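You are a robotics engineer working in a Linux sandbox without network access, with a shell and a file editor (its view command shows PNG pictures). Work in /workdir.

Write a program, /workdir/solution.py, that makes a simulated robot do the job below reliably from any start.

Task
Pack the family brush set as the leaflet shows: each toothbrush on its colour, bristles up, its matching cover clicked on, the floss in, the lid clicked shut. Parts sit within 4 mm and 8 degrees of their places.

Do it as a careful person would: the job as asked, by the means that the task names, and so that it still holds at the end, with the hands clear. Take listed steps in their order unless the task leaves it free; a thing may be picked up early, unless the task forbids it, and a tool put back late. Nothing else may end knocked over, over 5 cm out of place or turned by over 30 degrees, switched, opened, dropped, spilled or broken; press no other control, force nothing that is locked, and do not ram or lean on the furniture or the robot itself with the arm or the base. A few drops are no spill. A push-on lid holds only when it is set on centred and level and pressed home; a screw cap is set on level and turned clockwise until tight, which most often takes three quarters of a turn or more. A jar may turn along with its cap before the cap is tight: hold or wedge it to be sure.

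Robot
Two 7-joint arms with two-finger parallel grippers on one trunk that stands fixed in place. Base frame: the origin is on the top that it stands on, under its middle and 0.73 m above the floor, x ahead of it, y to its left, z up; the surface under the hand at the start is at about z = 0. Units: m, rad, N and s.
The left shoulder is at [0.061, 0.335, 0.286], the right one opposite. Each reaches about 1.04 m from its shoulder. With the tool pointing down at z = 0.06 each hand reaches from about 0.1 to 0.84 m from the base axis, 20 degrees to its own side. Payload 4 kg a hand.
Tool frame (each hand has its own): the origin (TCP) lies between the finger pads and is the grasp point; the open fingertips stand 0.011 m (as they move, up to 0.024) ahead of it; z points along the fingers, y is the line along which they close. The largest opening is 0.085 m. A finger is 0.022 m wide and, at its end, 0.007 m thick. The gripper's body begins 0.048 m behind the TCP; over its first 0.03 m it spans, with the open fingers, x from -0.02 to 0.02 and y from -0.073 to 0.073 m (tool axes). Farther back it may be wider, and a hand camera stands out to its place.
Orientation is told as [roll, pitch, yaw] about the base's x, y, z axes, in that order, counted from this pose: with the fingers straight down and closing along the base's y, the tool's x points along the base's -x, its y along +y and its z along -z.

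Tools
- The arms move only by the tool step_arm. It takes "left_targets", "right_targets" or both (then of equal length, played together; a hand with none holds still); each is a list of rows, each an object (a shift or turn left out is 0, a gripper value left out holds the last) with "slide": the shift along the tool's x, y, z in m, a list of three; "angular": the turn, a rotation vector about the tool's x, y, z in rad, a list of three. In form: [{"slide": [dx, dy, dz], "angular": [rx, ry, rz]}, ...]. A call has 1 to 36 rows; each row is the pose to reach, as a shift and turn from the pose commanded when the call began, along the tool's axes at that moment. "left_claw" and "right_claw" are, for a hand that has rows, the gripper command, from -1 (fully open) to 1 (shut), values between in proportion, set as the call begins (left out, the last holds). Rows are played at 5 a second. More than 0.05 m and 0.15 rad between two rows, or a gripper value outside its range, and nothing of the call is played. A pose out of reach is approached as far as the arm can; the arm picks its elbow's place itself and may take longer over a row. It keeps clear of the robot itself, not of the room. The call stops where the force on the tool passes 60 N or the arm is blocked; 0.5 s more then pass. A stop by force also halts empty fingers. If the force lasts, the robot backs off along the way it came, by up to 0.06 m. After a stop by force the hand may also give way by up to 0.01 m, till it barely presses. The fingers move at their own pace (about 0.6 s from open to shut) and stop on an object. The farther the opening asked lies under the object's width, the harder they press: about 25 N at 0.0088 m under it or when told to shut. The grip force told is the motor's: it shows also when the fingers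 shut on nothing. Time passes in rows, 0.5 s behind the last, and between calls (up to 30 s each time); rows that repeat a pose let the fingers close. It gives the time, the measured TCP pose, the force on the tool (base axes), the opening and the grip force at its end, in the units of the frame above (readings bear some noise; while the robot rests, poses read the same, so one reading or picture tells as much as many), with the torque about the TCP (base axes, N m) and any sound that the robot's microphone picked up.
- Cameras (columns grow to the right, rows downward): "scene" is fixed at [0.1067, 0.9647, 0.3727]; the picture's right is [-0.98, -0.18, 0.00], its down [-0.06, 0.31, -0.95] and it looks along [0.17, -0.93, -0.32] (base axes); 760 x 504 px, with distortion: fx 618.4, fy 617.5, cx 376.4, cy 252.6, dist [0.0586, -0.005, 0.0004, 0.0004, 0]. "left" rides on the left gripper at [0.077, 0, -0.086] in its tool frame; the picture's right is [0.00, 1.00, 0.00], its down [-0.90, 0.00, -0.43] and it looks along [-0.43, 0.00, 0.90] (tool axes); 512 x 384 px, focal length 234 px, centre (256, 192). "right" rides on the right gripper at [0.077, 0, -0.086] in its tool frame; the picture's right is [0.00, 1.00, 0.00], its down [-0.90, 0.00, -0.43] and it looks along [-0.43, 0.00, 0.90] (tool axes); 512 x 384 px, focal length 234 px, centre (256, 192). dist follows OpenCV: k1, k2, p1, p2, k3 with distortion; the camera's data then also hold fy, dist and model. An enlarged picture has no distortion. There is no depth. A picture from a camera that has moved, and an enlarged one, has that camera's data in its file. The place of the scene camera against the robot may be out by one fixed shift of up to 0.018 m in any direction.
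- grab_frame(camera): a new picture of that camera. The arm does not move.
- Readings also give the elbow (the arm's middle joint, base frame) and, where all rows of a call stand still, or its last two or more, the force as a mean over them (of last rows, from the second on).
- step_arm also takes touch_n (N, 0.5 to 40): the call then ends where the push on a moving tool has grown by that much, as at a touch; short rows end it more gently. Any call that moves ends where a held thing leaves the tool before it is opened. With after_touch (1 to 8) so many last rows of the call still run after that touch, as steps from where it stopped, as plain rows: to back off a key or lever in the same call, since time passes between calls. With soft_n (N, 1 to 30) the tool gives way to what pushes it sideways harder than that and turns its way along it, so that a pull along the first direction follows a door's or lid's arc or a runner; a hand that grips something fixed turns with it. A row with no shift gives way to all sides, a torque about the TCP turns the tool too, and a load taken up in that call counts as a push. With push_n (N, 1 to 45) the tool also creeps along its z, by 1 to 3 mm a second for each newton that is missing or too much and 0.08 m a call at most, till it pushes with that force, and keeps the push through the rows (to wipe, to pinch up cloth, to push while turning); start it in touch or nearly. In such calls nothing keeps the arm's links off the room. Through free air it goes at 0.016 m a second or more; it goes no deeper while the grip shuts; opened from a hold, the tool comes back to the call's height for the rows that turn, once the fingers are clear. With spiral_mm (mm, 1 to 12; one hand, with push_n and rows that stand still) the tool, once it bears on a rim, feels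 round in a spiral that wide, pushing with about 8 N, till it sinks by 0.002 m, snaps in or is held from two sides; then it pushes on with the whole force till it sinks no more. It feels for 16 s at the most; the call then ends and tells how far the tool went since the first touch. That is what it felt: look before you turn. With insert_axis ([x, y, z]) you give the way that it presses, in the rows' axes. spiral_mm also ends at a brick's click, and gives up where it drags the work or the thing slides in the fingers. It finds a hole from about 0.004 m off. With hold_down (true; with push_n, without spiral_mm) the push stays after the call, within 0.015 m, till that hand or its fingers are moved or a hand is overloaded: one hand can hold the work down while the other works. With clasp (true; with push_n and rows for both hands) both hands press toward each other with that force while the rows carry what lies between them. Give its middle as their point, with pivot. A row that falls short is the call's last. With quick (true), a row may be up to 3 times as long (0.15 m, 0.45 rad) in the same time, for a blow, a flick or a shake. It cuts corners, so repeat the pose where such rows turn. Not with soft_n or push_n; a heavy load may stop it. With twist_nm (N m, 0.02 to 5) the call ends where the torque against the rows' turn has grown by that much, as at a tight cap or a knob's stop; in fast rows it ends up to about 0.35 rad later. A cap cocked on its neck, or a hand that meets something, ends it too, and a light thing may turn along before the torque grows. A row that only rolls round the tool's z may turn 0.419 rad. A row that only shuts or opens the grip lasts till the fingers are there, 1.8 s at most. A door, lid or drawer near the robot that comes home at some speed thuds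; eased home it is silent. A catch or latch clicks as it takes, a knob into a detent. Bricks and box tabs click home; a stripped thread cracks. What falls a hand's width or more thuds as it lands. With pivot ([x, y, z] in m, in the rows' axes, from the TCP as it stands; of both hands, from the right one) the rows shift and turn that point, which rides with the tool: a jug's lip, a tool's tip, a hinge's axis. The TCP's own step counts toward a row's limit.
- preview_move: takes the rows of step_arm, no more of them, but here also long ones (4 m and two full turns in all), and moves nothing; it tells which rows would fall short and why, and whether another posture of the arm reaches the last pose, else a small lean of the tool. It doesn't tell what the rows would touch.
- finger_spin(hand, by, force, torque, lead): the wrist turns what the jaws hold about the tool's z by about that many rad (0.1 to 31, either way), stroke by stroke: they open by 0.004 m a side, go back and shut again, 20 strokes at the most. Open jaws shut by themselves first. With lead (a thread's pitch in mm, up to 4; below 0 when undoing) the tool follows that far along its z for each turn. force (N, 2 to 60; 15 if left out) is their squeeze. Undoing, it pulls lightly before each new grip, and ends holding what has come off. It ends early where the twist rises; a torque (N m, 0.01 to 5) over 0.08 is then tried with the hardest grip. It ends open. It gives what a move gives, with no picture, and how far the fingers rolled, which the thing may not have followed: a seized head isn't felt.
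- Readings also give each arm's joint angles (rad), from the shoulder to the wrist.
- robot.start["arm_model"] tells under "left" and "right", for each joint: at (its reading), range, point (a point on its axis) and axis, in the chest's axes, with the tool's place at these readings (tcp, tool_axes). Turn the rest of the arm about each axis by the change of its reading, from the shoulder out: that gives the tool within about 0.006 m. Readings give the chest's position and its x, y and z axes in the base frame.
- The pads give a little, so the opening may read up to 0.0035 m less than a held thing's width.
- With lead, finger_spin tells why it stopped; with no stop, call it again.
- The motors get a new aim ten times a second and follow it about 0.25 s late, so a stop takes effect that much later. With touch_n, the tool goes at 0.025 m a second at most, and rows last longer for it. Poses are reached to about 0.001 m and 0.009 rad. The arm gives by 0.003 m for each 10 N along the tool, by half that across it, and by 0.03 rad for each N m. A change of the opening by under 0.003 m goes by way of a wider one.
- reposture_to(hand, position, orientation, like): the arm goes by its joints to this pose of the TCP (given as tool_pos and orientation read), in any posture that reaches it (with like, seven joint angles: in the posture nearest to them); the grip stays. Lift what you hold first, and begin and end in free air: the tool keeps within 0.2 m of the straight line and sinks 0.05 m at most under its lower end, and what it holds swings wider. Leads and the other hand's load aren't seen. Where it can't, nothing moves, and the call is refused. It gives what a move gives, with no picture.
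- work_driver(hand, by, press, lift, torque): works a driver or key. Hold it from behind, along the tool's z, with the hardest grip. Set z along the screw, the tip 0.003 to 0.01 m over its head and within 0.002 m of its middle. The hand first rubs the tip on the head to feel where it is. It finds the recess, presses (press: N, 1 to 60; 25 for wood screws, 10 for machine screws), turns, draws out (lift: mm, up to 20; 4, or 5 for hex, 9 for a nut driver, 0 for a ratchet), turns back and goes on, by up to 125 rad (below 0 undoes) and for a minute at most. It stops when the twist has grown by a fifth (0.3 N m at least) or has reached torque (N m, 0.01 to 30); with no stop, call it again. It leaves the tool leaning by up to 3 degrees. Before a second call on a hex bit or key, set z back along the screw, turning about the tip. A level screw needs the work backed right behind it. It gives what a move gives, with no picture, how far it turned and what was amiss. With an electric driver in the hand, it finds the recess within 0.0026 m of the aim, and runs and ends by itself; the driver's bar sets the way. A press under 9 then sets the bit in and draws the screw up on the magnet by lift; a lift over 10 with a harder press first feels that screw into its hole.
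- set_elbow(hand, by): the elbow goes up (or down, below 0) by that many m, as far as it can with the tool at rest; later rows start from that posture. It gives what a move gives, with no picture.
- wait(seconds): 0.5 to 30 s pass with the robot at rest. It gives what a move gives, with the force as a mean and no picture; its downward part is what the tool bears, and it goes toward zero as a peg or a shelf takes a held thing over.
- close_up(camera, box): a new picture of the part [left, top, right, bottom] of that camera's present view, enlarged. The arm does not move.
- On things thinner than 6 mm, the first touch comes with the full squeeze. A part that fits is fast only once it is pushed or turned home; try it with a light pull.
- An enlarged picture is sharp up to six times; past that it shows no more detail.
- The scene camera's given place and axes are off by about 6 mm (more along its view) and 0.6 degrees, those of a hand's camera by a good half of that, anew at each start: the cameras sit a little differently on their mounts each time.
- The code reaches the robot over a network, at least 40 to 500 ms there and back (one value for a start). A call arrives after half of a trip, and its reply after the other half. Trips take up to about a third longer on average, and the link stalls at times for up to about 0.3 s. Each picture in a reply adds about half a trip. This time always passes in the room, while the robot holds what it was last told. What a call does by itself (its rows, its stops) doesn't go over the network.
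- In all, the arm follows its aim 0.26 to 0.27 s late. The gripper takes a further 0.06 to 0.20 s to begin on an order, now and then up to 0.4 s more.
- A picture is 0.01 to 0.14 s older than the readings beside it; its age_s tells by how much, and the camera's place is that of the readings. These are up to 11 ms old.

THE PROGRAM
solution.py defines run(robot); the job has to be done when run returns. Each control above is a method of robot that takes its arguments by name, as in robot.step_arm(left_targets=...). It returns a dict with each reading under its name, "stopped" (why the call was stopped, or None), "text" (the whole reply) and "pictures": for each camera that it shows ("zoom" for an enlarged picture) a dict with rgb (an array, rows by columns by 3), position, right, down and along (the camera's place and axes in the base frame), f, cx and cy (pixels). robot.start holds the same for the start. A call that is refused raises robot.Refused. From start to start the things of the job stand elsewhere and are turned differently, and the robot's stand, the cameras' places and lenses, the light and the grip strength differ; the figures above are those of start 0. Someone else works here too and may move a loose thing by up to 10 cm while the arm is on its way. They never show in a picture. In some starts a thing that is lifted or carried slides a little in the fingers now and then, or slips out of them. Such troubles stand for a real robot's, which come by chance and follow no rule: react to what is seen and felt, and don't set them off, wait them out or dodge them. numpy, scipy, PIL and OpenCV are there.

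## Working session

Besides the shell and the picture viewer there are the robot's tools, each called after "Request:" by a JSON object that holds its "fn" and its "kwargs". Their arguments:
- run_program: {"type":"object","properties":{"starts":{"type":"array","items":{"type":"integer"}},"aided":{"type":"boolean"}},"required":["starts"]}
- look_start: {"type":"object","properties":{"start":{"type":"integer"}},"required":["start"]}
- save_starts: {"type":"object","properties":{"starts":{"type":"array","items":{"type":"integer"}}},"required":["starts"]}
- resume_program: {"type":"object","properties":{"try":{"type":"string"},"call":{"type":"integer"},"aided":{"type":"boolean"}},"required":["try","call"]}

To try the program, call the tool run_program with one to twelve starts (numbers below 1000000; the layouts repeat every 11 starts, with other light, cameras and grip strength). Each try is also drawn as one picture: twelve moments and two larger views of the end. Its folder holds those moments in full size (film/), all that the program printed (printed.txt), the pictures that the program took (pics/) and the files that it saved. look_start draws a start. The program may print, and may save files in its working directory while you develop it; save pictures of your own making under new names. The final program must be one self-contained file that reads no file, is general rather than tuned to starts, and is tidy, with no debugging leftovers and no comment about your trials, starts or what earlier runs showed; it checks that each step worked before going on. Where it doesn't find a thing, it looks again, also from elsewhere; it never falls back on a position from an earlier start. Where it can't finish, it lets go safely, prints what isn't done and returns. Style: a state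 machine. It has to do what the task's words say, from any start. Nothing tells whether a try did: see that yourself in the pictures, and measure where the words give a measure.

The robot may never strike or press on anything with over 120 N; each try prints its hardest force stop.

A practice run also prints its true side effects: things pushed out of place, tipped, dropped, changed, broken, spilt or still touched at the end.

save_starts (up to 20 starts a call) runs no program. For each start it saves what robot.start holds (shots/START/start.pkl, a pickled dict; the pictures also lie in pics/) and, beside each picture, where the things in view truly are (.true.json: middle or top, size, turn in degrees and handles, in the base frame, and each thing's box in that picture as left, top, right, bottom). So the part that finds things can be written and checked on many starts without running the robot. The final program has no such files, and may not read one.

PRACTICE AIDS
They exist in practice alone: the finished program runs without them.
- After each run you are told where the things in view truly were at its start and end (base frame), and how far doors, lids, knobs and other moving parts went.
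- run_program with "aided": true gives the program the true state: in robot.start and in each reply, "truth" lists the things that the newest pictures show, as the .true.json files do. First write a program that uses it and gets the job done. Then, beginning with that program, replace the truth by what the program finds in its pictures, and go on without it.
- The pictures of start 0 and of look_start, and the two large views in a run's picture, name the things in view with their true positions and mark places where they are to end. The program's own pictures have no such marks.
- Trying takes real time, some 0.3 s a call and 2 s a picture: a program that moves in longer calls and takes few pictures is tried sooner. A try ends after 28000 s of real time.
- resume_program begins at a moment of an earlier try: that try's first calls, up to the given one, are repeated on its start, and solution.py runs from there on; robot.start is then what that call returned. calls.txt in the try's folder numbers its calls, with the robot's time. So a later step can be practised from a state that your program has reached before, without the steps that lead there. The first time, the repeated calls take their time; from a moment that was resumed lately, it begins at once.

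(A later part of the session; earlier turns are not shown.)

```bash
cd /workdir && cat src/38_cell.py src/39_plan.py
```

```text
# ---------------------------------------------------------------------------------- the work cell: going and looking

PARKING, OPEN_AIR = (0.24, 0.69), (0.42, 0.15)
POSTS = ((96, 150), (56, 600))      # widths and heights; higher up, the arms keep clear of the robot by themselves
OPEN_MIDDLE = np.array([0.36, 0.0, 0.0])
GOOD_FIT, FAIR_FIT = 0.7, 0.55     # a fair fit will do where it agrees with what was expected
SEAT_DISTANCE, SEAT_ANGLE = 0.0032, np.radians(6)
SWEEPS = ([(0.33, y, np.pi) for y in (0.45, 0.15, -0.15, -0.45)],
          [(0.24, y, np.copysign(2.2, y)) for y in (-0.5, -0.2, 0.0, 0.25, 0.55)])
PART_VIEWS = ((0.045, 0.0), (-0.035, 0.065), (-0.035, -0.065))
CASE_VIEWS = ((-0.1, 0.0), (-0.04, 0.08), (-0.04, -0.08))


class Cell:
    """What is known of the table, and the two arms, of which one is out at a time."""

    def __init__(self, robot):
        self.link = Link(robot)
        self.arms = [Arm(self.link, "left"), Arm(self.link, "right")]
        self.arm = None
        self.case_shape, self.parts, self.leaflet = [], [], None

    def relief(self, without=None):
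        solids = [oval(around(0, width), around(0, width), height) + (*foot[:2], 0) for width, height in POSTS
                  for foot in (np.zeros(3), *(arm.shoulder for arm in self.arms))]
        if self.leaflet is None:
            return Relief(solids, np.float32(LEAFLET_HEIGHT))
        fixed = FIXTURES + [piece.points for piece in self.case_shape]
        solids += [apply(self.arm.case, points) for points in fixed]
        solids += [apply(part.pose, points) for part in self.parts if part.pose is not None and part is not without
                   for points in part.kind.solids]
        return Relief(solids, self.leaflet)

    def scenery(self, without=None):
        pieces = [] if without is self else [piece.at(self.arm.case) for piece in CASE_FLOOR + self.case_shape]
        return pieces + [piece.at(part.pose) for part in self.parts if part.pose is not None and part is not without
                         for piece in part.shape]

    def unwind(self, arm):
        """Lifts the hand clear and parks the arm by way of its joints, in two stages if need be."""
        here, parked, between = arm.pose, arm.idle_pose(*PARKING), arm.idle_pose(*OPEN_AIR)
        ways_up = [arm.way([raised(here, max(SAFE_HEIGHT - here[2, 3], 0))]), arm.way([raised(here, 0.015), between])]
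        with contextlib.suppress(Setback):
            arm.follow(next(filter(arm.reaches, ways_up), ways_up[0]))
        try:
            arm.reposture(parked)
        except Setback:
            arm.reposture(between)
            arm.reposture(parked)

    def park(self, arm):
        try:
            self.travel(arm, arm.idle_pose(*PARKING), WIDE_OPEN)
        except Setback:
            self.unwind(arm)

    def use(self, arm):
        for other in self.arms:
            if other is not arm and self.arm in (other, None):
                self.park(other)
        self.arm = arm

    def routes(self, arm, goal, height):
        """Stations on the way to the goal at this height: straight there, or over the open middle of the table."""
        here = arm.pose
        start, end = (raised(pose, max(height - pose[2, 3], 0)) for pose in (here, goal))
        hub = (0.3, (here[1, 3] + goal[1, 3]) / 2, height)
        return [start, end, goal], [start, placed(here, hub), placed(goal, hub), end, goal]

    def can_reach(self, arm, first, *further):
        """Makes this arm the one that is out, and tells whether its own preview finds a way through the poses."""
        self.use(arm)
        return any(arm.reaches(arm.way([*route, *further])) for route in self.routes(arm, first, 0.16))

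    def travel(self, arm, goal, opening=None, load=None):
        """Goes to the goal by the lowest free way; the load is the held part's points in the tool's frame."""
        if arm.askew:
            self.link.call("set_elbow", hand=arm.name, by=0.2)
        if arm.askew and load is None:
            with contextlib.suppress(Setback):
                self.unwind(arm)
        relief, here = self.relief(), arm.pose
        widest = max(arm.opening, opening or 0)
        lowest = max(min(here[2, 3], goal[2, 3]), 0.085 if load is None else 0)
        for height in np.arange(lowest, 0.4, 0.015):
            for route in self.routes(arm, goal, height):
                rows = arm.way(route, 0.04 if load is None else 0.025)
                between = [row for row in rows if not any(np.allclose(row[:2], pose[:2]) for pose in (here, goal))]
                if all(relief.passes(row, widest, load) for row in between) and arm.reaches(rows):
                    return arm.follow(rows, opening)
        raise Setback(f"the {arm.name} arm has no free way")

    def sweep(self, number):
        """Wide pictures of the whole table."""
        pictures = []
        for x, y, yaw in SWEEPS[number % len(SWEEPS)]:
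            self.use(self.arms[y <= 0])
            self.travel(self.arm, tool_pose((x, y, SAFE_HEIGHT), yaw, 0.15), WIDE_OPEN)
            pictures.append(self.arm.picture())
        return pictures

    def viewpoints(self, target, height, offsets, arms, yaws):
        """The arm and the poses, all turned alike, that put a camera above the target by these offsets."""
        relief = self.relief()
        for aside in (0.0, 0.05, 0.1):
            above, options = target + aside * unit(OPEN_MIDDLE - target * (1, 1, 0)), []
            for arm, yaw, pitch in itertools.product(arms, yaws, (0.17, 0.0, 0.35)):
                ahead = height * np.tan(pitch - 0.17)
                tools = [tool_pose(above + apply(turn(yaw * Z), (x + ahead, y, height)), yaw, pitch)
                         @ shift(*-CAMERA_ON_TOOL[:3, 3]) for x, y in offsets]
                cost = (max(map(arm.strain, tools)) + 0.2 * abs(arm.twist(tools[0]) - arm.twist(arm.pose))
                        + 2 * abs(pitch - 0.17) + 1.5 * (arm is not self.arm)
                        + 10 * max((target - above) @ tools[0][:3, 0], 0))
                if np.isfinite(cost):
                    options.append((cost, arm, tools))
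            for _, arm, tools in sorted(options, key=lambda option: option[0]):
                tools.sort(key=lambda tool: gap(arm.pose, tool)[0])
                if all(relief.passes(raised(tool, -0.01), WIDE_OPEN) for tool in tools) and self.can_reach(arm, *tools):
                    return arm, tools
        return None, []

    def views(self, target, height, offsets, subject=None, without=None, arms=None, yaws=None):
        """Takes a picture from each viewpoint in turn."""
        yaws = np.radians(np.arange(0, 360, 20)) if yaws is None else yaws
        arm, tools = self.viewpoints(target, height, offsets, arms or self.arms, yaws)
        for tool in tools:
            self.travel(arm, tool, WIDE_OPEN)
            yield arm.picture(self.scenery(without), subject)

    def calibrate(self, arm):
        """Finds how the arm's camera sits on its mount, and the case as that camera sees it."""
        patches = corners((-50, 85), (-105, 62), (FLOOR,))
        middle, subject = apply(arm.case, patches.mean(0)), apply(arm.case, patches)
        facing = np.pi + arm.bearing(tool_pose(middle, 0))
        pictures = []
        for swivel, height, offsets in ((-1.9, 0.25, [(0, 0.11), (0, -0.11)]), (0, 0.19, [(0, 0)]),
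                                        (1.9, 0.22, [(0, 0.1), (0, -0.1)])):
            yaws = facing + swivel + np.array([-0.3, 0, 0.3])
            pictures += self.views(middle, height, offsets, subject, self, [arm], yaws)
        for pitch in (-0.25, 0.6):
            tool = tool_pose(middle, facing + 1.2, pitch) @ inverse(CAMERA_ON_TOOL @ shift(0, 0.06, 0.24))
            if np.isfinite(arm.strain(tool)) and self.relief().passes(tool, WIDE_OPEN) and arm.reaches(arm.way([tool])):
                self.travel(arm, tool)
                pictures.append(arm.picture(self.scenery(self), subject))
        if len(pictures) < 3:
            raise Setback(f"the {arm.name} camera has too few views of the case")
        mount, case, share = calibrate(pictures, self.case_shape, arm.case)
        if share < 0.8:
            raise Setback(f"the {arm.name} camera's pictures of the case do not agree")
        arm.mount, arm.case = mount, case
        arm.gains = white_balance(pictures, case)

    def candidates(self, part, pictures):
        """Spots at which wide pictures may show the part, the likeliest first; the leaflet's print counts for little."""
        kind, relief, board, found = part.kind, self.relief(), BOARD[:, :2], []
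        leaflet = cv2.dilate(self.leaflet, np.ones((31, 31), np.uint8))
        for picture in pictures:
            picture.allow_for(self.scenery(part))
            foot = np.r_[picture.camera[:2, 3], kind.height]
            for score, pose in matches([picture], part.tint, kind.patch, kind.leans[0], foot, 0.4):
                spot, on_board = pose[:3, 3], apply(inverse(self.arm.case), pose[:3, 3])[:2]
                astray = np.linalg.norm(on_board - np.clip(on_board, board.min(0), board.max(0)))
                doubt = astray + 0.5 * np.linalg.norm(spot - foot) + 0.25 * (leaflet[relief.cells(spot)] > 0.01)
                if astray < 0.19 and relief.clearance(spot[None]) > -0.04:
                    found.append((doubt - score, spot))
        return [spot for _, spot in sorted(found, key=lambda pair: pair[0])]

    def is_sunken(self, points):
        """Whether the points reach into the table or the board, as those of a solid thing cannot."""
        local = apply(inverse(self.arm.case), points)
        on_board = (np.abs(local - BOARD.mean(0)) < np.ptp(BOARD, axis=0) / 2 - 0.005)[:, :2].all(1)
        return (local[:, 2] - on_board * BOARD_TOP * MM).min() < -0.004

    def examine(self, part, spot, guesses=(), may_move_on=True):
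        """The part's pose from three close views of the spot, or None; seen at their edge, it is examined anew."""
        spot, length = np.r_[spot[:2], part.kind.height], np.ptp(part.kind.patch[:, 0])
        reach = 0.6 * length + 0.025
        subject = spot + oval(around(0, 2 * reach / MM), around(0, 2 * reach / MM), 0)
        pictures = list(self.views(spot, 0.15 + 0.6 * length, PART_VIEWS, subject, part))
        # In its own seat, a part may not stand out from the case's colours.
        seats = [seat for seat in [self.seat(part, self.arm)] if np.linalg.norm(seat[:3, 3] - spot) < reach]
        found = part.locate(pictures, spot, reach, [*guesses, *seats]) if pictures else None
        if found and may_move_on and found.share > 0.45 and np.linalg.norm(found.pose[:2, 3] - spot[:2]) > 0.032:
            return self.examine(part, found.pose[:3, 3], may_move_on=False)
        if found is None or self.is_sunken(apply(found.pose, part.outline)) or not part.fills(pictures, found.pose):
            return None
        expected = any(is_near(found.pose, guess, SEAT_DISTANCE, SEAT_ANGLE) for guess in guesses)
        return found.pose if found.share > (FAIR_FIT if expected else GOOD_FIT) else None

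    def seat(self, part, arm):
        """Where the part belongs; for a cover, that goes by where its brush lies."""
        if part.brush and part.brush.packed:
            height = (arm.case @ part.brush.seat)[2, 3]
            return levelled(placed(part.brush.pose, (*part.brush.pose[:2, 3], height))) @ COVER_ON_BRUSH
        return arm.case @ part.seat

    def offset(self, part):
        """The part's pose in the frame of its seat."""
        return min((inverse(seat) @ part.pose for seat in part.ways_round(self.seat(part, self.arm))),
                   key=lambda offset: abs(heading(offset)))

    def note(self, part, pose):
        """Notes where the part has been seen, and whether that counts as packed."""
        part.pose = pose
        part.packed = is_near(np.eye(4), self.offset(part), SEAT_DISTANCE, SEAT_ANGLE) and part.clicked == part.kind.clicks

    def needs_only_a_push(self, part):
        offset = self.offset(part)
        over_seat = np.linalg.norm(offset[:2, 3]) < SEAT_DISTANCE and abs(heading(offset)) < SEAT_ANGLE
        return part.clicked or over_seat and tilt(offset) < 0.8 and not part.pressed

    def neighbours(self, part):
        """The parts that lie close to this one, the nearest first."""
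        gaps = {other: np.linalg.norm((apply(other.pose, other.kind.points) - part.pose[:3, 3])[:, :2], axis=1).min()
                for other in self.parts if other is not part and other.pose is not None}
        return sorted((other for other in gaps if gaps[other] < 0.05), key=gaps.get)

    @property
    def lid(self):
        return self.parts[-1]

    @property
    def is_covered(self):
        """Whether the lid is known to lie on the case, wholly or in part."""
        return self.lid.pose is not None and (
            np.abs(apply(inverse(self.arm.case) @ self.lid.pose, LID.points)[:, :2]) < (0.08, 0.097)).all(1).any()

    def join_covers(self):
        for cover in [part for part in self.parts if part.brush and part.clicked]:
            cover.brush.put_on(cover)
            self.parts.remove(cover)


# ---------------------------------------------------------------------------------------------------- planning

HOVER, RELEASE = 0.04, 0.004
MOST_LEAN, MOST_REFUSALS = np.radians(70), 60
SLANTS = np.radians((0, 15, -15, 28, -28))
STAGES = ([0.0], [np.pi / 2, -np.pi / 2], [np.pi])
MEETING_POINT = (0.38, 0.0, 0.26)


@dataclass
class Plan:
    """Which arm takes a part with which grip and opening, in which pose it takes it, and in which it lets it go."""
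    cost: float
    arm: Arm
    grip: Grip
    opening: float
    source: np.ndarray = None
    target: np.ndarray = None
    seats: bool = False
    onward: "Plan" = None   # of the other hand, if that takes the part over at the target


def cheapest_first(plans):
    return sorted((plan for plan in plans if plan and np.isfinite(plan.cost)), key=lambda plan: plan.cost)


class Planner:
    """Finds ways to bring a part to its seat: directly, by way of the other hand, or by setting it down in between."""

    def __init__(self, cell, part):
        self.cell, self.part, self.relief = cell, part, cell.relief(part)
        self.refused = []   # arms, each with the tool's pose at the start of a move and perhaps at its end
        self.rests, self.way_on = map(functools.lru_cache(maxsize=None), (self.find_rests, self.find_way_on))

    def best_move(self, may_seat, set_aside):
        """A way to move the part as it lies; or, for one that lies aslant, as it will lie once the pads have shut."""
        poses = [self.part.pose, squared(self.part.pose)]
        poses = poses if gap(*poses)[1] > 0.15 else poses[:1]
        ways = [self.direct, self.hand_overs] if may_seat else []
        ways.insert(0 if set_aside else len(ways), self.indirect)
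        return self.first_feasible(lambda: (plan for pose in poses for way in ways for plan in way(pose)))

    def best_press(self):
        """A way to bring the shut fingertips down on the part in its seat."""
        pose, grips = self.part.pose, self.part.kind.presses
        return self.first_feasible(lambda: (replace(grasp, opening=0.0, target=pose) for grasp in self.grasps(pose, grips)))

    def first_feasible(self, make_plans):
        """The first of the plans that the arm's own preview agrees with, or None."""
        plans = make_plans()
        while len(self.refused) < MOST_REFUSALS and (plan := next(plans, None)):
            start, end = (pose @ plan.grip.tool for pose in (plan.source, plan.target))
            if self.is_refused(plan.arm, start, end):
                continue
            taking = [start @ shift(z=-HOVER), start, raised(start, 0.03)]
            leaving = [raised(end, 0.03), end, raised(end @ shift(z=-0.025), 0.04)]
            if not self.cell.can_reach(plan.arm, *taking):
                self.refused.append((plan.arm, [start]))
                plans = make_plans()
            elif not self.cell.can_reach(plan.arm, *taking, *leaving):
                self.refused.append((plan.arm, [start, end]))
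            else:
                return plan
        return None

    def is_refused(self, arm, *tools):
        return any(all(is_near(*pair, 0.03, 0.05) for pair in zip(poses, tools))
                   for other, poses in self.refused if other is arm and len(poses) <= len(tools))

    def indirect(self, pose):
        """Plans that set the part down upright, or else on its edge or its back, from where it is turned on in stages."""
        for stage in range(len(STAGES) if self.part.kind.turning else 1):
            yield from self.detours(pose, stage)

    def hand_overs(self, pose):
        """Plans that pass the part to the other hand in the air, so that this one has it the right way up."""
        kind, cell = self.part.kind, self.cell
        for give in self.grasps(pose, kind.rolling):
            taker, = (arm for arm in cell.arms if arm is not give.arm)
            takes = cheapest_first(self.ending(Plan(grip.cost, taker, grip, grip.width + 0.02), cell.seat(self.part, taker),
                                               seats=True) for grip in kind.grips if give.grip.leaves_room_for(grip))
            yield from cheapest_first(plan for take in takes[:6] for plan in self.meetings(give, take))[:2]

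    @staticmethod
    def meetings(give, take):
        """The ways to hold the part out so that each hand comes from its own side."""
        between = unit(give.grip.tool[:3, 2] - take.grip.tool[:3, 2])
        for angle in np.radians(np.arange(0, 360, 15)):
            pose = shift(*MEETING_POINT) @ turn(angle * Y) @ turn(swing(between, -np.sign(give.arm.shoulder[1]) * Y))
            tools = [(plan.arm, pose @ plan.grip.tool) for plan in (give, take)]
            cost = sum(arm.strain(tool) + 0.5 * abs(arm.twist(tool)) + 3 * tool[2, 2] for arm, tool in tools)
            yield replace(give, cost=give.cost + take.cost + cost, target=pose, onward=take)

    def grasps(self, pose, grips):
        """The grips for which there is room; one that has been tried on this very spot before ranks lower."""
        plans = []
        for grip in grips:
            tool = pose @ grip.tool
            lean, way_in = np.arccos(np.clip(-tool[2, 2], -1, 1)), [tool @ shift(z=-back) for back in (0, HOVER / 2, HOVER)]
            for spare, cost in ((0.016, 0.0), (0.01, 0.3), (0.005, 1.0)) if lean < MOST_LEAN else ():
                if all(self.relief.fits(step, grip.width, grip.width + spare) for step in way_in):
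                    for arm in (arm for arm in self.cell.arms if not self.is_refused(arm, tool)):
                        effort = max(map(arm.strain, way_in[::2])) + 0.3 * (arm is not self.cell.arm)
                        total = grip.cost + cost + lean ** 2 + effort + 0.7 * self.part.times_tried(arm, tool)
                        plans.append(Plan(total, arm, grip, grip.width + spare, pose))
                    break
        return cheapest_first(plans)

    def ending(self, grasp, target, cost=0.0, seats=False):
        """The grasp as a plan that ends with the part in the target pose, if the hand has room there."""
        tool = target @ grasp.grip.tool
        lean = np.arccos(np.clip(-tool[2, 2], -1, 1))
        for drop in (0.0,) if seats else (0.0, 0.003):
            if lean < MOST_LEAN and self.relief.fits(raised(tool, drop), grasp.grip.width, grasp.grip.width + RELEASE / 2):
                cost += grasp.cost + lean ** 2 + 200 * drop + grasp.arm.strain(tool)
                return replace(grasp, cost=cost, target=raised(target, drop), seats=seats)
        return None

    def direct(self, pose):
        yield from cheapest_first(self.ending(grasp, seat, seats=True) for grasp in self.grasps(pose, self.part.kind.grips)
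                                  for seat in self.part.ways_round(self.cell.seat(self.part, grasp.arm)))

    def resting(self, pose):
        """The pose, moved up or down until the part stands on the board."""
        board = self.cell.arm.case[2, 3] + BOARD_TOP * MM
        return raised(pose, board - apply(pose, self.part.kind.solids[0])[:, 2].min())

    def find_rests(self, stage):
        """Poses on free spots of the board, those nearest to the open middle of the table first."""
        kind, case, rests = self.part.kind, self.cell.arm.case, []
        box = kind.solids[0]
        footprint = lattice(*zip(box.min(0) - 0.015, box.max(0) + 0.015), 0.007)
        spots = apply(case, lattice((-0.065, 0.135), (-0.36, 0.36), (0, 0), 0.04))
        for spot in sorted(spots, key=lambda spot: np.linalg.norm((spot - OPEN_MIDDLE) * (2, 1, 0))):
            for yaw, roll in itertools.product(np.radians(np.arange(0, 360, 30)), STAGES[stage]):
                pose = self.resting(shift(*spot) @ turn(yaw * Z) @ turn(roll * X))
                heights = self.relief.height[self.relief.cells(apply(pose, footprint))]
                if np.abs(heights - case[2, 3] - BOARD_TOP * MM).max() < MM:
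                    rests.append(pose)
            if len(rests) >= 72 * len(STAGES[stage]):
                break
        return rests

    def set_downs(self, grasps, rest):
        """Plans that leave the part at rest there; one that can be turned over may be let go aslant and settles."""
        for grasp, slant in itertools.product(grasps, SLANTS if self.part.kind.turning else (0.0,)):
            target = self.resting(rest @ turn(slant * grasp.grip.tool[:3, 1])) if slant else rest
            yield self.ending(grasp, target, 4 * slant ** 2 + 0.5 * abs(slant))

    def find_way_on(self, stage, number):
        rest = self.rests(stage)[number]
        return next(self.detours(rest, stage - 1) if stage else self.direct(rest), None)

    def detours(self, pose, stage):
        """Plans that set the part down in one of the stage's poses of rest from which there is a way on."""
        grasps, options = self.grasps(pose, [*self.part.kind.grips, *self.part.kind.turning]), []
        for number, rest in enumerate(self.rests(stage)):
            upward = [grasp for grasp in grasps if (rest @ grasp.grip.tool)[2, 2] < -np.cos(MOST_LEAN + SLANTS.max())]
            options += [(plan, number) for plan in cheapest_first(self.set_downs(upward[:30], rest))[:1]]
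        options.sort(key=lambda option: option[0].cost)
        for first in range(0, len(options), 8):
            rated = [(plan, self.way_on(stage, number)) for plan, number in options[first:first + 8]]
            yield from cheapest_first(replace(plan, cost=plan.cost + then.cost) for plan, then in rated if then)
```

```bash
cd /workdir && cp -r src keep/src_d && ./build && cat dev/hooks.py | head -120 && cat dev/show.sh
```

```text
# ---- development hooks
import pickle, time, traceback, sys
np.set_printoptions(linewidth=200,suppress=True,precision=1)
import builtins; _out=open('debug.txt','w')
def dbg(*a): builtins.print(*a,file=_out,flush=True)
def print(*a): dbg('!!',*a); builtins.print(*a)
LOG=[]; PICS=[]; T0=time.time()
def pp(P): return f"{P[:3,3]*1e3} yaw {np.degrees(heading(P)):.1f} tilt {np.degrees(tilt(P)):.1f}"
def pd(A,B):
    D=inverse(A)@B; return f"{D[:3,3]*1e3} rot {np.degrees(rotation_vector(D))}"
_call=Link.ask; NCALL=[0]; LINK=[None]; TRUTH={}; VERB=[False]
def call(self,control,**a):
    LINK[0]=self; NCALL[0]+=1
    try: r=_call(self,control,**a)
    except Setback as e: dbg('      REFUSED',e); raise
    if control=='preview_move' and 'fall short' in r['text']: dbg('      preview',NCALL[0],list(a),r['text'][r['text'].find('('):][:120].replace('\n',' '))
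    for t in r.get('truth') or []: TRUTH[t['name']]=t
    if VERB[0] and control=='step_arm':
        n='left' if 'left_targets' in a else 'right'
        dbg('      step',NCALL[0],np.array(r[n+'_tool_pos'])*1e3,'F',np.array(r[n+'_wrist_force']),'w',round(r[n+'_grip_width']*1e3,1),(r['stopped'] or '')[:30],r.get('heard') or '')
    elif r.get('heard'): dbg('      heard',r['heard'],'t',r.get('clock'))
    return r
Link.ask=call
_pl=Arm.play
def play(self,rows,opening=None,**o):
    a=self.pose
    try: return _pl(self,rows,opening,**o)
    except Setback as e:
        dbg('      SHORT',e,'from',pp(a),'to',pp(rows[-1]),'at',pp(self.pose),len(rows),'rows q',np.round(self.reading('joint angles'),2).tolist()); raise
Arm.play=play
def verbose(cls,name):
    f=getattr(cls,name)
    def g(self,*a,**k):
        old=VERB[0]; VERB[0]=True
        if name=='feel': dbg('      step',name,(a[0]@inverse(self.bias))[:3,3]*1e3)
        if name=='steer': dbg('      step',name,(a[0]-self.pose[:3,3]+self.told_pose[:3,3])*1e3)
        try: return f(self,*a,**k)
        finally: VERB[0]=old
    setattr(cls,name,g)
for _n in ('feel','press','ease','set_fingers','steer','feel_round'): verbose(Arm,_n)
_pi=Picture.__init__
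def pinit(self,shot,arm,scenery=()):
    self.no=len(PICS)
    PICS.append(dict(arm=arm.name,opening=arm.opening,mount=arm.mount,gains=arm.gains,scenery=[(p.points,p.tint) for p in scenery],truth=arm.link.reply.get('truth')))
    _pi(self,shot,arm,scenery)
Picture.__init__=pinit
def truth(name):
    name=name.replace('covered ',''); t=TRUTH.get({'floss':'floss dispenser','lid':'brush case lid'}.get(name,name.replace('brush','toothbrush').replace('cover','head cover')))
    return f"TRUE {np.array(t['centre'])*1e3} yaw {t['yaw']} tilt {t['tilt']}" if t else ''
def owner(shape): return next((p.name for p in JOB[0].cell.parts if p.shape is shape),'case')
_bf=best_fit
def best_fit(pictures,shape,guesses,spread=FREE,flips=()):
    f=_bf(pictures,shape,guesses,spread,flips); n=owner(shape); who=sys._getframe(1).f_code.co_name.replace('locate','examine')
    part=next(p for p in JOB[0].cell.parts if p.name==n)
    rel=min((w for w in part.ways_round(JOB[0].cell.arm.case@part.seat)),key=lambda w:gap(w,f.pose)[1])
    where=('seat'+pd(rel,f.pose)) if gap(rel,f.pose)[0]<.015 else pp(f.pose)
    if who!='verify' or part is JOB[0].part or part is JOB[0].part.brush or f.share<.75 or gap(rel,f.pose)[0]>.002 or not np.isclose(f.pose[2,2],1): dbg(f'   {who} {n} pics {[p.no for p in pictures]} {where} share {f.share:.2f}/{f.sought}',truth(n))
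    LOG.append(dict(what=who,pics=[p.no for p in pictures],name=n,guesses=guesses,pose=f.pose,share=f.share))
    return f
_fit=fit
def fit(pictures,shape,guess,spread=FREE,reaches=WIDE_SEARCH+NARROW_SEARCH,axes=None):
    f=_fit(pictures,shape,guess,spread,reaches,axes); fr=sys._getframe(1); who=fr.f_code.co_name
    if who=='<genexpr>': who=fr.f_back.f_code.co_name
    if who in('pick','look_in_hand','look_at_brush','verify','recheck'):
        n=owner(shape); ref=pictures[0].tool@JOB[0].held if who=='look_in_hand' else guess
        if who!='look_in_hand' and (n!='case' or f.share<.8): dbg(f'   {who} {n} pics {[p.no for p in pictures]} {pd(ref,f.pose)} share {f.share:.2f}/{f.sought}',truth(n)+f' bias {pictures[0].arm.bias[:3,3]*1e3}' if who=='pick' else '')
        LOG.append(dict(what=who,pics=[p.no for p in pictures],name=n,guesses=[guess],axes=axes,spread=spread,pose=f.pose,share=f.share))
    return f
_cal=calibrate
def calibrate(pictures,shape,case):
    m,c,s=_cal(pictures,shape,case); dbg('  calibrated',pictures[0].arm.name,len(pictures),m[:3,3]*1e3,rotation_vector(m)*1e3,pp(c),round(s,3)); return m,c,s
JOB=[None]
def staged(name):
    f=getattr(Job,name)
    def g(self):
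        JOB[0]=self
        if name not in('choose','devise'): dbg(name.upper(),self.part.name if self.part else '',f"call {NCALL[0]} t {self.cell.link.reply['clock']:.0f}")
        return f(self)
    setattr(Job,name,g)
for _s in State:
    if hasattr(Job,_s.name.lower()): staged(_s.name.lower())
_mp=Planner.first_feasible
def make_plan(self,plans):
    t=time.time(); n=NCALL[0]; plan=_mp(self,plans)
    if plan is None: dbg('   no plan',NCALL[0]-n,'calls'); return None
    g=plan.grip.tool
    dbg('   plan',plan.arm.name,f'cost {plan.cost:.1f} grip',g[:3,3]*1e3,'z',np.round(g[:3,2],2).tolist(),'x',np.round(g[:3,0],2).tolist(),f'w {plan.grip.width*1e3:.0f} open {plan.opening*1e3:.0f}','SEAT' if plan.seats else 'to '+pp(plan.target)+(f' ONWARD {plan.onward.grip.tool[:3,3]*1e3} z {np.round(plan.onward.grip.tool[:3,2],2).tolist()}' if plan.onward else ''),f'({NCALL[0]-n} calls)'); return plan
Planner.first_feasible=make_plan
_lh=Job.look_in_hand
def look_in_hand(self):
    a=self.held
    try: _lh(self)
    finally: dbg('   in hand: chosen',pd(a,self.held),[f"{l['share']:.2f}" for l in LOG[-4:]],'slid',pd(self.plan.arm.pose@a,max(LOG[-3:],key=lambda l:l['share'])['pose']),'pic',len(PICS)-1,'est',pp(self.plan.arm.pose@self.held),truth(self.part.name))
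Job.look_in_hand=look_in_hand
_uw=Cell.unwind
def unwind(self,arm):
    q=arm.reading('joint angles'); t=self.link.reply['clock']; _uw(self,arm); dbg('   unwind',arm.name,q,arm.reading('joint angles'),round(self.link.reply['clock']-t))
Cell.unwind=unwind
def save(cell):
    pickle.dump(dict(log=LOG,pics=PICS,mounts={a.name:a.mount for a in cell.arms},gains={a.name:a.gains for a in cell.arms},cases={a.name:a.case for a in cell.arms},
      leaflet=None if cell.leaflet is None else cell.leaflet[::4,::4]),open('log.pkl','wb'))
    dbg('calls',NCALL[0],'pics',len(PICS),'clock',cell.link.reply['clock'],'real',round(time.time()-T0))
def run(robot):
    job=Job(robot)
    try: job.run()
    except Exception: dbg(traceback.format_exc()); raise
    finally: save(job.cell)
#!/bin/bash
# show.sh run start [from-regex] [lines]
sed -n "/${3:-^PICK}/,\$p" /workdir/runs/$(printf %03d $1)_start$2/debug.txt | grep -v "  step" | cut -c1-${W:-190} | head -${4:-200}
```

Request:
{"fn": "run_program", "kwargs": {"starts": [100,101,102,103,104,105,106,107,108,109,110], "aided": true}}

```text
start 100: the program ran to its end; ended at 969 s after 657 calls; force stops 0; side effects: none; picture: runs/033_start100/film.png
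truly, at the start (base frame, m): blue toothbrush middle [0.265, 0.429, 0.026], turned -90.0 degrees; pink toothbrush middle [0.365, 0.429, 0.026], turned -90.0 degrees; green toothbrush middle [0.215, 0.429, 0.026], turned -90.0 degrees; orange toothbrush middle [0.315, 0.429, 0.026], turned -90.0 degrees; floss dispenser middle [0.085, 0.231, 0.009], turned -175.0 degrees; blue head cover middle [0.42, 0.084, 0.017], turned 29.0 degrees; pink head cover middle [0.455, 0.171, 0.015], turned 133.0 degrees; green head cover middle [0.281, 0.304, 0.017], turned -176.0 degrees; orange head cover middle [0.428, 0.422, 0.017], turned 103.0 degrees; brush case lid middle [0.331, -0.159, 0.032], turned 30.0 degrees; brush set leaflet middle [0.603, 0.283, 0.133], turned -88.0 degrees; brush set board middle [0.31, 0.17, 0.012], turned -90.0 degrees; brush case middle [0.275, 0.17, 0.019], turned -90.0 degrees
truly, at the end (base frame, m): blue toothbrush middle [0.337, 0.17, 0.026], turned -90.0 degrees; pink toothbrush middle [0.308, 0.168, 0.026], turned -90.0 degrees; green toothbrush middle [0.277, 0.168, 0.026], turned -90.0 degrees; orange toothbrush middle [0.247, 0.168, 0.026], turned -90.0 degrees; floss dispenser middle [0.213, 0.169, 0.023], turned -90.0 degrees; blue head cover middle [0.337, 0.093, 0.028], turned 90.0 degrees; pink head cover middle [0.308, 0.092, 0.028], turned 90.0 degrees; green head cover middle [0.276, 0.091, 0.028], turned -90.0 degrees; orange head cover middle [0.246, 0.091, 0.028], turned 90.0 degrees; brush case lid middle [0.274, 0.169, 0.036], turned 90.0 degrees; blue plug middle [0.258, 0.872, 0.006], turned -90.0 degrees; slip printer middle [0.425, 0.94, 0.064], turned -90.0 degrees
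The set is packed and the lid has clicked shut.

start 101: the program ran to its end; ended at 855 s after 658 calls; force stops 0; side effects: none; picture: runs/033_start101/film.png
truly, at the start (base frame, m): blue toothbrush middle [0.265, 0.229, 0.026], turned -90.0 degrees; pink toothbrush middle [0.365, 0.229, 0.026], turned -90.0 degrees; green toothbrush middle [0.215, 0.229, 0.026], turned -90.0 degrees; orange toothbrush middle [0.315, 0.229, 0.026], turned -90.0 degrees; floss dispenser middle [0.47, 0.226, 0.015], turned 39.0 degrees; pink head cover middle [0.128, 0.198, 0.007], turned 133.0 degrees; green head cover middle [0.456, 0.048, 0.015], turned -33.0 degrees; orange head cover middle [0.447, -0.151, 0.017], turned 132.0 degrees; brush case lid middle [0.359, -0.33, 0.032], turned 94.0 degrees; brush set board middle [0.31, -0.03, 0.012], turned -90.0 degrees; brush case middle [0.275, -0.03, 0.019], turned -90.0 degrees; brush set leaflet middle [0.612, -0.035, 0.133], turned -92.0 degrees; slip printer middle [0.425, 0.74, 0.064], turned -90.0 degrees; blue plug middle [0.258, 0.672, 0.006], turned -90.0 degrees
truly, at the end (base frame, m): blue toothbrush middle [0.338, -0.032, 0.026], turned -90.0 degrees; pink toothbrush middle [0.307, -0.033, 0.026], turned -90.0 degrees; green toothbrush middle [0.278, -0.032, 0.026], turned -90.0 degrees; orange toothbrush middle [0.248, -0.032, 0.026], turned -90.0 degrees; floss dispenser middle [0.214, -0.031, 0.023], turned -90.0 degrees; blue head cover middle [0.338, -0.109, 0.028], turned -90.0 degrees; pink head cover middle [0.308, -0.109, 0.028], turned 90.0 degrees; green head cover middle [0.278, -0.109, 0.028], turned 90.0 degrees; orange head cover middle [0.248, -0.109, 0.028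], turned -90.0 degrees; brush case lid middle [0.275, -0.031, 0.036], turned -90.0 degrees
Could not take it (blue cover): the fingers met something
The set is packed and the lid has clicked shut.

start 102: the program ran to its end; ended at 895 s after 685 calls; force stops 0; side effects: none; picture: runs/033_start102/film.png
truly, at the start (base frame, m): blue toothbrush middle [0.265, 0.229, 0.026], turned -90.0 degrees; pink toothbrush middle [0.365, 0.229, 0.026], turned -90.0 degrees; green toothbrush middle [0.215, 0.229, 0.026], turned -90.0 degrees; orange toothbrush middle [0.315, 0.229, 0.026], turned -90.0 degrees; floss dispenser middle [0.145, 0.145, 0.014], turned 148.0 degrees; blue head cover middle [0.455, -0.054, 0.015], turned -135.0 degrees; pink head cover middle [0.386, -0.226, 0.017], turned 69.0 degrees; green head cover middle [0.465, -0.226, 0.01], turned 110.0 degrees; orange head cover middle [0.466, 0.199, 0.01], turned 102.0 degrees; brush case lid middle [0.248, -0.38, 0.03], turned -164.0 degrees; brush set board middle [0.31, -0.03, 0.012], turned -90.0 degrees; brush case middle [0.275, -0.03, 0.019], turned -90.0 degrees; brush set leaflet middle [0.603, 0.039, 0.133], turned -94.0 degrees
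truly, at the end (base frame, m): blue toothbrush middle [0.339, -0.031, 0.026], turned -90.0 degrees; pink toothbrush middle [0.308, -0.03, 0.026], turned -90.0 degrees; green toothbrush middle [0.279, -0.032, 0.026], turned -90.0 degrees; orange toothbrush middle [0.249, -0.03, 0.026], turned -90.0 degrees; floss dispenser middle [0.215, -0.03, 0.023], turned -90.0 degrees; blue head cover middle [0.339, -0.107, 0.028], turned 89.0 degrees; pink head cover middle [0.308, -0.107, 0.028], turned 90.0 degrees; green head cover middle [0.278, -0.109, 0.028], turned 91.0 degrees; orange head cover middle [0.248, -0.107, 0.028], turned 90.0 degrees; brush case lid middle [0.276, -0.031, 0.036], turned 90.0 degrees
Could not take it (pink cover): it is no longer where it was
The set is packed and the lid has clicked shut.

start 103: the program ran to its end; ended at 718 s after 612 calls; force stops 0; side effects: none; picture: runs/033_start103/film.png
truly, at the start (base frame, m): blue toothbrush middle [0.265, 0.329, 0.026], turned -90.0 degrees; pink toothbrush middle [0.365, 0.329, 0.026], turned -90.0 degrees; green toothbrush middle [0.215, 0.329, 0.026], turned -90.0 degrees; orange toothbrush middle [0.315, 0.329, 0.026], turned -90.0 degrees; floss dispenser middle [0.413, 0.322, 0.019], turned -21.0 degrees; blue head cover middle [0.184, -0.071, 0.017], turned 43.0 degrees; pink head cover middle [0.41, 0.134, 0.017], turned -144.0 degrees; green head cover middle [0.399, -0.046, 0.017], turned -47.0 degrees; orange head cover middle [0.428, 0.073, 0.017], turned -22.0 degrees; brush case lid middle [0.331, -0.205, 0.032], turned 104.0 degrees; brush set leaflet middle [0.606, 0.052, 0.133], turned -91.0 degrees; brush case middle [0.275, 0.07, 0.019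], turned -90.0 degrees; brush set board middle [0.31, 0.07, 0.012], turned -90.0 degrees
truly, at the end (base frame, m): blue toothbrush middle [0.337, 0.071, 0.026], turned -91.0 degrees; pink toothbrush middle [0.307, 0.068, 0.026], turned -90.0 degrees; green toothbrush middle [0.277, 0.07, 0.026], turned -90.0 degrees; orange toothbrush middle [0.248, 0.069, 0.026], turned -90.0 degrees; floss dispenser middle [0.214, 0.071, 0.023], turned -90.0 degrees; blue head cover middle [0.336, -0.006, 0.028], turned -90.0 degrees; pink head cover middle [0.307, -0.008, 0.028], turned -90.0 degrees; green head cover middle [0.277, -0.007, 0.028], turned 90.0 degrees; orange head cover middle [0.248, -0.007, 0.028], turned 90.0 degrees; brush case lid middle [0.274, 0.071, 0.036], turned 90.0 degrees; blue plug middle [0.258, 0.772, 0.006], turned -90.0 degrees; slip printer middle [0.425, 0.84, 0.064], turned -90.0 degrees
Could not take it (green cover): it is no longer where it was
The set is packed and the lid has clicked shut.

start 104: the program ran to its end; ended at 731 s after 651 calls; force stops 0; side effects: none; picture: runs/033_start104/film.png
truly, at the start (base frame, m): blue toothbrush middle [0.265, 0.329, 0.026], turned -90.0 degrees; pink toothbrush middle [0.365, 0.329, 0.026], turned -90.0 degrees; green toothbrush middle [0.215, 0.329, 0.026], turned -90.0 degrees; orange toothbrush middle [0.315, 0.329, 0.026], turned -90.0 degrees; floss dispenser middle [0.161, 0.242, 0.017], turned -150.0 degrees; pink head cover middle [0.181, 0.354, 0.017], turned -69.0 degrees; green head cover middle [0.334, 0.209, 0.017], turned -13.0 degrees; orange head cover middle [0.466, 0.192, 0.011], turned -65.0 degrees; brush case lid middle [0.36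, -0.22, 0.032], turned -85.0 degrees; brush set leaflet middle [0.61, 0.059, 0.133], turned -90.0 degrees; slip printer middle [0.425, 0.84, 0.064], turned -90.0 degrees; brush set board middle [0.31, 0.07, 0.012], turned -90.0 degrees; blue plug middle [0.258, 0.772, 0.006], turned -90.0 degrees; brush case middle [0.275, 0.07, 0.019], turned -90.0 degrees
truly, at the end (base frame, m): blue toothbrush middle [0.338, 0.07, 0.026], turned -90.0 degrees; pink toothbrush middle [0.308, 0.069, 0.026], turned -90.0 degrees; green toothbrush middle [0.278, 0.07, 0.026], turned -90.0 degrees; orange toothbrush middle [0.248, 0.068, 0.026], turned -90.0 degrees; floss dispenser middle [0.213, 0.07, 0.023], turned -90.0 degrees; blue head cover middle [0.339, -0.007, 0.028], turned -90.0 degrees; pink head cover middle [0.308, -0.008, 0.028], turned -90.0 degrees; green head cover middle [0.278, -0.007, 0.028], turned -91.0 degrees; orange head cover middle [0.248, -0.008, 0.028], turned 90.0 degrees; brush case lid middle [0.275, 0.069, 0.036], turned 90.0 degrees; blue plug middle [0.258, 0.772, 0.006], turned -90.0 degrees; slip printer middle [0.425, 0.84, 0.064], turned -90.0 degrees
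The set is packed and the lid has clicked shut.

start 105: the program ran to its end; ended at 862 s after 758 calls; force stops 0; side effects: none; picture: runs/033_start105/film.png
truly, at the start (base frame, m): blue toothbrush middle [0.265, 0.229, 0.026], turned -90.0 degrees; pink toothbrush middle [0.365, 0.229, 0.026], turned -90.0 degrees; green toothbrush middle [0.215, 0.229, 0.026], turned -90.0 degrees; orange toothbrush middle [0.315, 0.229, 0.026], turned -90.0 degrees; floss dispenser middle [0.416, 0.274, 0.019], turned 133.0 degrees; blue head cover middle [0.462, 0.006, 0.01], turned -82.0 degrees; pink head cover middle [0.136, 0.041, 0.007], turned 64.0 degrees; green head cover middle [0.33, -0.168, 0.017], turned -31.0 degrees; orange head cover middle [0.144, -0.112, 0.007], turned -50.0 degrees; brush case lid middle [0.337, -0.358, 0.032], turned 66.0 degrees; slip printer middle [0.425, 0.74, 0.064], turned -90.0 degrees; brush set leaflet middle [0.591, -0.004, 0.133], turned -89.0 degrees; brush set board middle [0.31, -0.03, 0.012], turned -90.0 degrees; brush case middle [0.275, -0.03, 0.019], turned -90.0 degrees; blue plug middle [0.258, 0.672, 0.006], turned -90.0 degrees
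truly, at the end (base frame, m): blue toothbrush middle [0.338, -0.031, 0.026], turned -90.0 degrees; pink toothbrush middle [0.308, -0.028, 0.026], turned -91.0 degrees; green toothbrush middle [0.278, -0.029, 0.026], turned -91.0 degrees; orange toothbrush middle [0.247, -0.029, 0.026], turned -90.0 degrees; floss dispenser middle [0.214, -0.03, 0.023], turned -90.0 degrees; blue head cover middle [0.337, -0.108, 0.028], turned -90.0 degrees; pink head cover middle [0.307, -0.105, 0.028], turned -91.0 degrees; green head cover middle [0.277, -0.106, 0.028], turned 90.0 degrees; orange head cover middle [0.247, -0.106, 0.028], turned 90.0 degrees; brush case lid middle [0.275, -0.031, 0.036], turned -90.0 degrees; slip printer middle [0.425, 0.74, 0.064], turned -90.0 degrees
The set is packed and the lid has clicked shut.

start 106: the program ran to its end; ended at 862 s after 719 calls; force stops 0; side effects: none; picture: runs/033_start106/film.png
truly, at the start (base frame, m): blue toothbrush middle [0.215, 0.379, 0.026], turned -90.0 degrees; pink toothbrush middle [0.315, 0.379, 0.026], turned -90.0 degrees; green toothbrush middle [0.165, 0.379, 0.026], turned -90.0 degrees; orange toothbrush middle [0.265, 0.379, 0.026], turned -90.0 degrees; floss dispenser middle [0.382, 0.339, 0.019], turned -115.0 degrees; blue head cover middle [0.411, 0.175, 0.013], turned 35.0 degrees; pink head cover middle [0.359, -0.025, 0.017], turned 151.0 degrees; green head cover middle [0.414, 0.127, 0.011], turned -44.0 degrees; orange head cover middle [0.372, 0.456, 0.017], turned -44.0 degrees; brush case lid middle [0.193, -0.116, 0.032], turned -169.0 degrees; brush set leaflet middle [0.557, 0.148, 0.133], turned -87.0 degrees; brush set board middle [0.26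, 0.12, 0.012], turned -90.0 degrees; brush case middle [0.225, 0.12, 0.019], turned -90.0 degrees
truly, at the end (base frame, m): blue toothbrush middle [0.287, 0.118, 0.026], turned -90.0 degrees; pink toothbrush middle [0.257, 0.117, 0.026], turned -90.0 degrees; green toothbrush middle [0.228, 0.12, 0.026], turned -90.0 degrees; orange toothbrush middle [0.198, 0.118, 0.026], turned -90.0 degrees; floss dispenser middle [0.164, 0.119, 0.023], turned -90.0 degrees; blue head cover middle [0.287, 0.041, 0.028], turned 90.0 degrees; pink head cover middle [0.257, 0.04, 0.028], turned 91.0 degrees; green head cover middle [0.228, 0.043, 0.028], turned 90.0 degrees; orange head cover middle [0.198, 0.041, 0.028], turned -90.0 degrees; brush case lid middle [0.225, 0.119, 0.036], turned 90.0 degrees; slip printer middle [0.375, 0.89, 0.064], turned -90.0 degrees
Could not find a part and measure how it lies (green brush): the right arm has no free way
The set is packed and the lid has clicked shut.

start 107: the program ran to its end; ended at 881 s after 669 calls; force stops 0; side effects: none; picture: runs/033_start107/film.png
truly, at the start (base frame, m): blue toothbrush middle [0.265, 0.329, 0.026], turned -90.0 degrees; pink toothbrush middle [0.365, 0.329, 0.026], turned -90.0 degrees; green toothbrush middle [0.215, 0.329, 0.026], turned -90.0 degrees; orange toothbrush middle [0.315, 0.329, 0.026], turned -90.0 degrees; floss dispenser middle [0.461, 0.148, 0.016], turned -103.0 degrees; blue head cover middle [0.412, 0.31, 0.017], turned -88.0 degrees; pink head cover middle [0.418, 0.415, 0.017], turned -43.0 degrees; green head cover middle [0.456, -0.058, 0.015], turned 45.0 degrees; orange head cover middle [0.439, -0.141, 0.017], turned -4.0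 degrees; brush case lid middle [0.244, -0.273, 0.031], turned 80.0 degrees; brush set board middle [0.31, 0.07, 0.012], turned -90.0 degrees; brush case middle [0.275, 0.07, 0.019], turned -90.0 degrees; brush set leaflet middle [0.61, 0.146, 0.133], turned -90.0 degrees
truly, at the end (base frame, m): blue toothbrush middle [0.338, 0.07, 0.026], turned -90.0 degrees; pink toothbrush middle [0.307, 0.071, 0.026], turned -90.0 degrees; green toothbrush middle [0.278, 0.07, 0.026], turned -90.0 degrees; orange toothbrush middle [0.248, 0.069, 0.026], turned -90.0 degrees; floss dispenser middle [0.215, 0.07, 0.023], turned -90.0 degrees; blue head cover middle [0.338, -0.006, 0.028], turned -90.0 degrees; pink head cover middle [0.308, -0.006, 0.028], turned 90.0 degrees; green head cover middle [0.277, -0.007, 0.028], turned -90.0 degrees; orange head cover middle [0.248, -0.008, 0.028], turned -91.0 degrees; brush case lid middle [0.275, 0.071, 0.036], turned 90.0 degrees; blue plug middle [0.258, 0.772, 0.006], turned -90.0 degrees; slip printer middle [0.425, 0.84, 0.064], turned -90.0 degrees
The set is packed and the lid has clicked shut.

start 108: the program ran to its end; ended at 771 s after 675 calls; force stops 0; side effects: none; picture: runs/033_start108/film.png
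truly, at the start (base frame, m): blue toothbrush middle [0.265, 0.429, 0.026], turned -90.0 degrees; pink toothbrush middle [0.365, 0.429, 0.026], turned -90.0 degrees; green toothbrush middle [0.215, 0.429, 0.026], turned -90.0 degrees; orange toothbrush middle [0.315, 0.429, 0.026], turned -90.0 degrees; floss dispenser middle [0.108, 0.106, 0.009], turned 70.0 degrees; blue head cover middle [0.389, 0.308, 0.017], turned 94.0 degrees; pink head cover middle [0.435, 0.349, 0.017], turned 7.0 degrees; green head cover middle [0.398, -0.014, 0.017], turned -116.0 degrees; orange head cover middle [0.418, -0.081, 0.017], turned 27.0 degrees; brush case lid middle [0.241, -0.113, 0.032], turned -15.0 degrees; brush set board middle [0.31, 0.17, 0.012], turned -90.0 degrees; brush case middle [0.275, 0.17, 0.019], turned -90.0 degrees; brush set leaflet middle [0.598, 0.207, 0.133], turned -94.0 degrees; slip printer middle [0.425, 0.94, 0.064], turned -90.0 degrees; blue plug middle [0.258, 0.872, 0.006], turned -90.0 degrees
truly, at the end (base frame, m): blue toothbrush middle [0.339, 0.169, 0.026], turned -90.0 degrees; pink toothbrush middle [0.309, 0.169, 0.026], turned -90.0 degrees; green toothbrush middle [0.279, 0.17, 0.026], turned -90.0 degrees; orange toothbrush middle [0.249, 0.168, 0.026], turned -90.0 degrees; floss dispenser middle [0.215, 0.169, 0.023], turned -90.0 degrees; blue head cover middle [0.339, 0.092, 0.028], turned -90.0 degrees; pink head cover middle [0.308, 0.092, 0.028], turned 89.0 degrees; green head cover middle [0.278, 0.094, 0.028], turned -90.0 degrees; orange head cover middle [0.249, 0.092, 0.028], turned 89.0 degrees; brush case lid middle [0.276, 0.169, 0.036], turned 90.0 degrees
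Could not put it in its place and press it home (blue brush): stopped in row 12 (left hand): the held thing left the tool; the commanded pose is now the measured one
The set is packed and the lid has clicked shut.

start 109: the program ran to its end; ended at 888 s after 787 calls; force stops 0; side effects: none; picture: runs/033_start109/film.png
truly, at the start (base frame, m): blue toothbrush middle [0.265, 0.429, 0.026], turned -90.0 degrees; pink toothbrush middle [0.365, 0.429, 0.026], turned -90.0 degrees; green toothbrush middle [0.215, 0.429, 0.026], turned -90.0 degrees; orange toothbrush middle [0.315, 0.429, 0.026], turned -90.0 degrees; floss dispenser middle [0.172, 0.471, 0.019], turned 107.0 degrees; blue head cover middle [0.229, -0.144, 0.017], turned 131.0 degrees; pink head cover middle [0.465, 0.446, 0.011], turned -60.0 degrees; green head cover middle [0.435, 0.388, 0.017], turned -12.0 degrees; orange head cover middle [0.302, 0.038, 0.017], turned -13.0 degrees; brush case lid middle [0.358, -0.119, 0.032], turned -89.0 degrees; brush set leaflet middle [0.613, 0.217, 0.133], turned -90.0 degrees; brush case middle [0.275, 0.17, 0.019], turned -90.0 degrees; brush set board middle [0.31, 0.17, 0.012], turned -90.0 degrees
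truly, at the end (base frame, m): blue toothbrush middle [0.338, 0.168, 0.026], turned -91.0 degrees; pink toothbrush middle [0.308, 0.171, 0.026], turned -91.0 degrees; green toothbrush middle [0.278, 0.169, 0.026], turned -91.0 degrees; orange toothbrush middle [0.248, 0.171, 0.026], turned -91.0 degrees; floss dispenser middle [0.214, 0.168, 0.023], turned -90.0 degrees; blue head cover middle [0.337, 0.091, 0.028], turned 89.0 degrees; pink head cover middle [0.307, 0.094, 0.028], turned 90.0 degrees; green head cover middle [0.277, 0.092, 0.028], turned 89.0 degrees; orange head cover middle [0.247, 0.094, 0.028], turned -91.0 degrees; brush case lid middle [0.275, 0.169, 0.036], turned 90.0 degrees
Could not take it (green cover): the fingers closed to 0.0 mm
The set is packed and the lid has clicked shut.

start 110: the program ran to its end; ended at 1017 s after 720 calls; force stops 0; side effects: none; picture: runs/033_start110/film.png
truly, at the start (base frame, m): blue toothbrush middle [0.265, 0.429, 0.026], turned -90.0 degrees; pink toothbrush middle [0.365, 0.429, 0.026], turned -90.0 degrees; green toothbrush middle [0.215, 0.429, 0.026], turned -90.0 degrees; orange toothbrush middle [0.315, 0.429, 0.026], turned -90.0 degrees; floss dispenser middle [0.433, 0.367, 0.019], turned -70.0 degrees; pink head cover middle [0.456, 0.17, 0.015], turned 127.0 degrees; green head cover middle [0.417, 0.235, 0.017], turned 87.0 degrees; orange head cover middle [0.164, 0.023, 0.015], turned 177.0 degrees; brush case lid middle [0.345, -0.161, 0.032], turned 28.0 degrees; brush set board middle [0.31, 0.17, 0.012], turned -90.0 degrees; brush case middle [0.275, 0.17, 0.019], turned -90.0 degrees; brush set leaflet middle [0.606, 0.216, 0.133], turned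 -87.0 degrees
truly, at the end (base frame, m): blue toothbrush middle [0.339, 0.17, 0.026], turned -90.0 degrees; pink toothbrush middle [0.308, 0.17, 0.026], turned -90.0 degrees; green toothbrush middle [0.279, 0.169, 0.026], turned -90.0 degrees; orange toothbrush middle [0.248, 0.172, 0.026], turned -90.0 degrees; floss dispenser middle [0.214, 0.17, 0.023], turned -90.0 degrees; blue head cover middle [0.339, 0.093, 0.028], turned 91.0 degrees; pink head cover middle [0.309, 0.093, 0.028], turned -90.0 degrees; green head cover middle [0.278, 0.092, 0.028], turned 90.0 degrees; orange head cover middle [0.248, 0.095, 0.028], turned -90.0 degrees; brush case lid middle [0.275, 0.171, 0.036], turned 90.0 degrees; slip printer middle [0.425, 0.94, 0.064], turned -90.0 degrees
Could not take it (green cover): the fingers closed to 0.0 mm
The set is packed and the lid has clicked shut.
```

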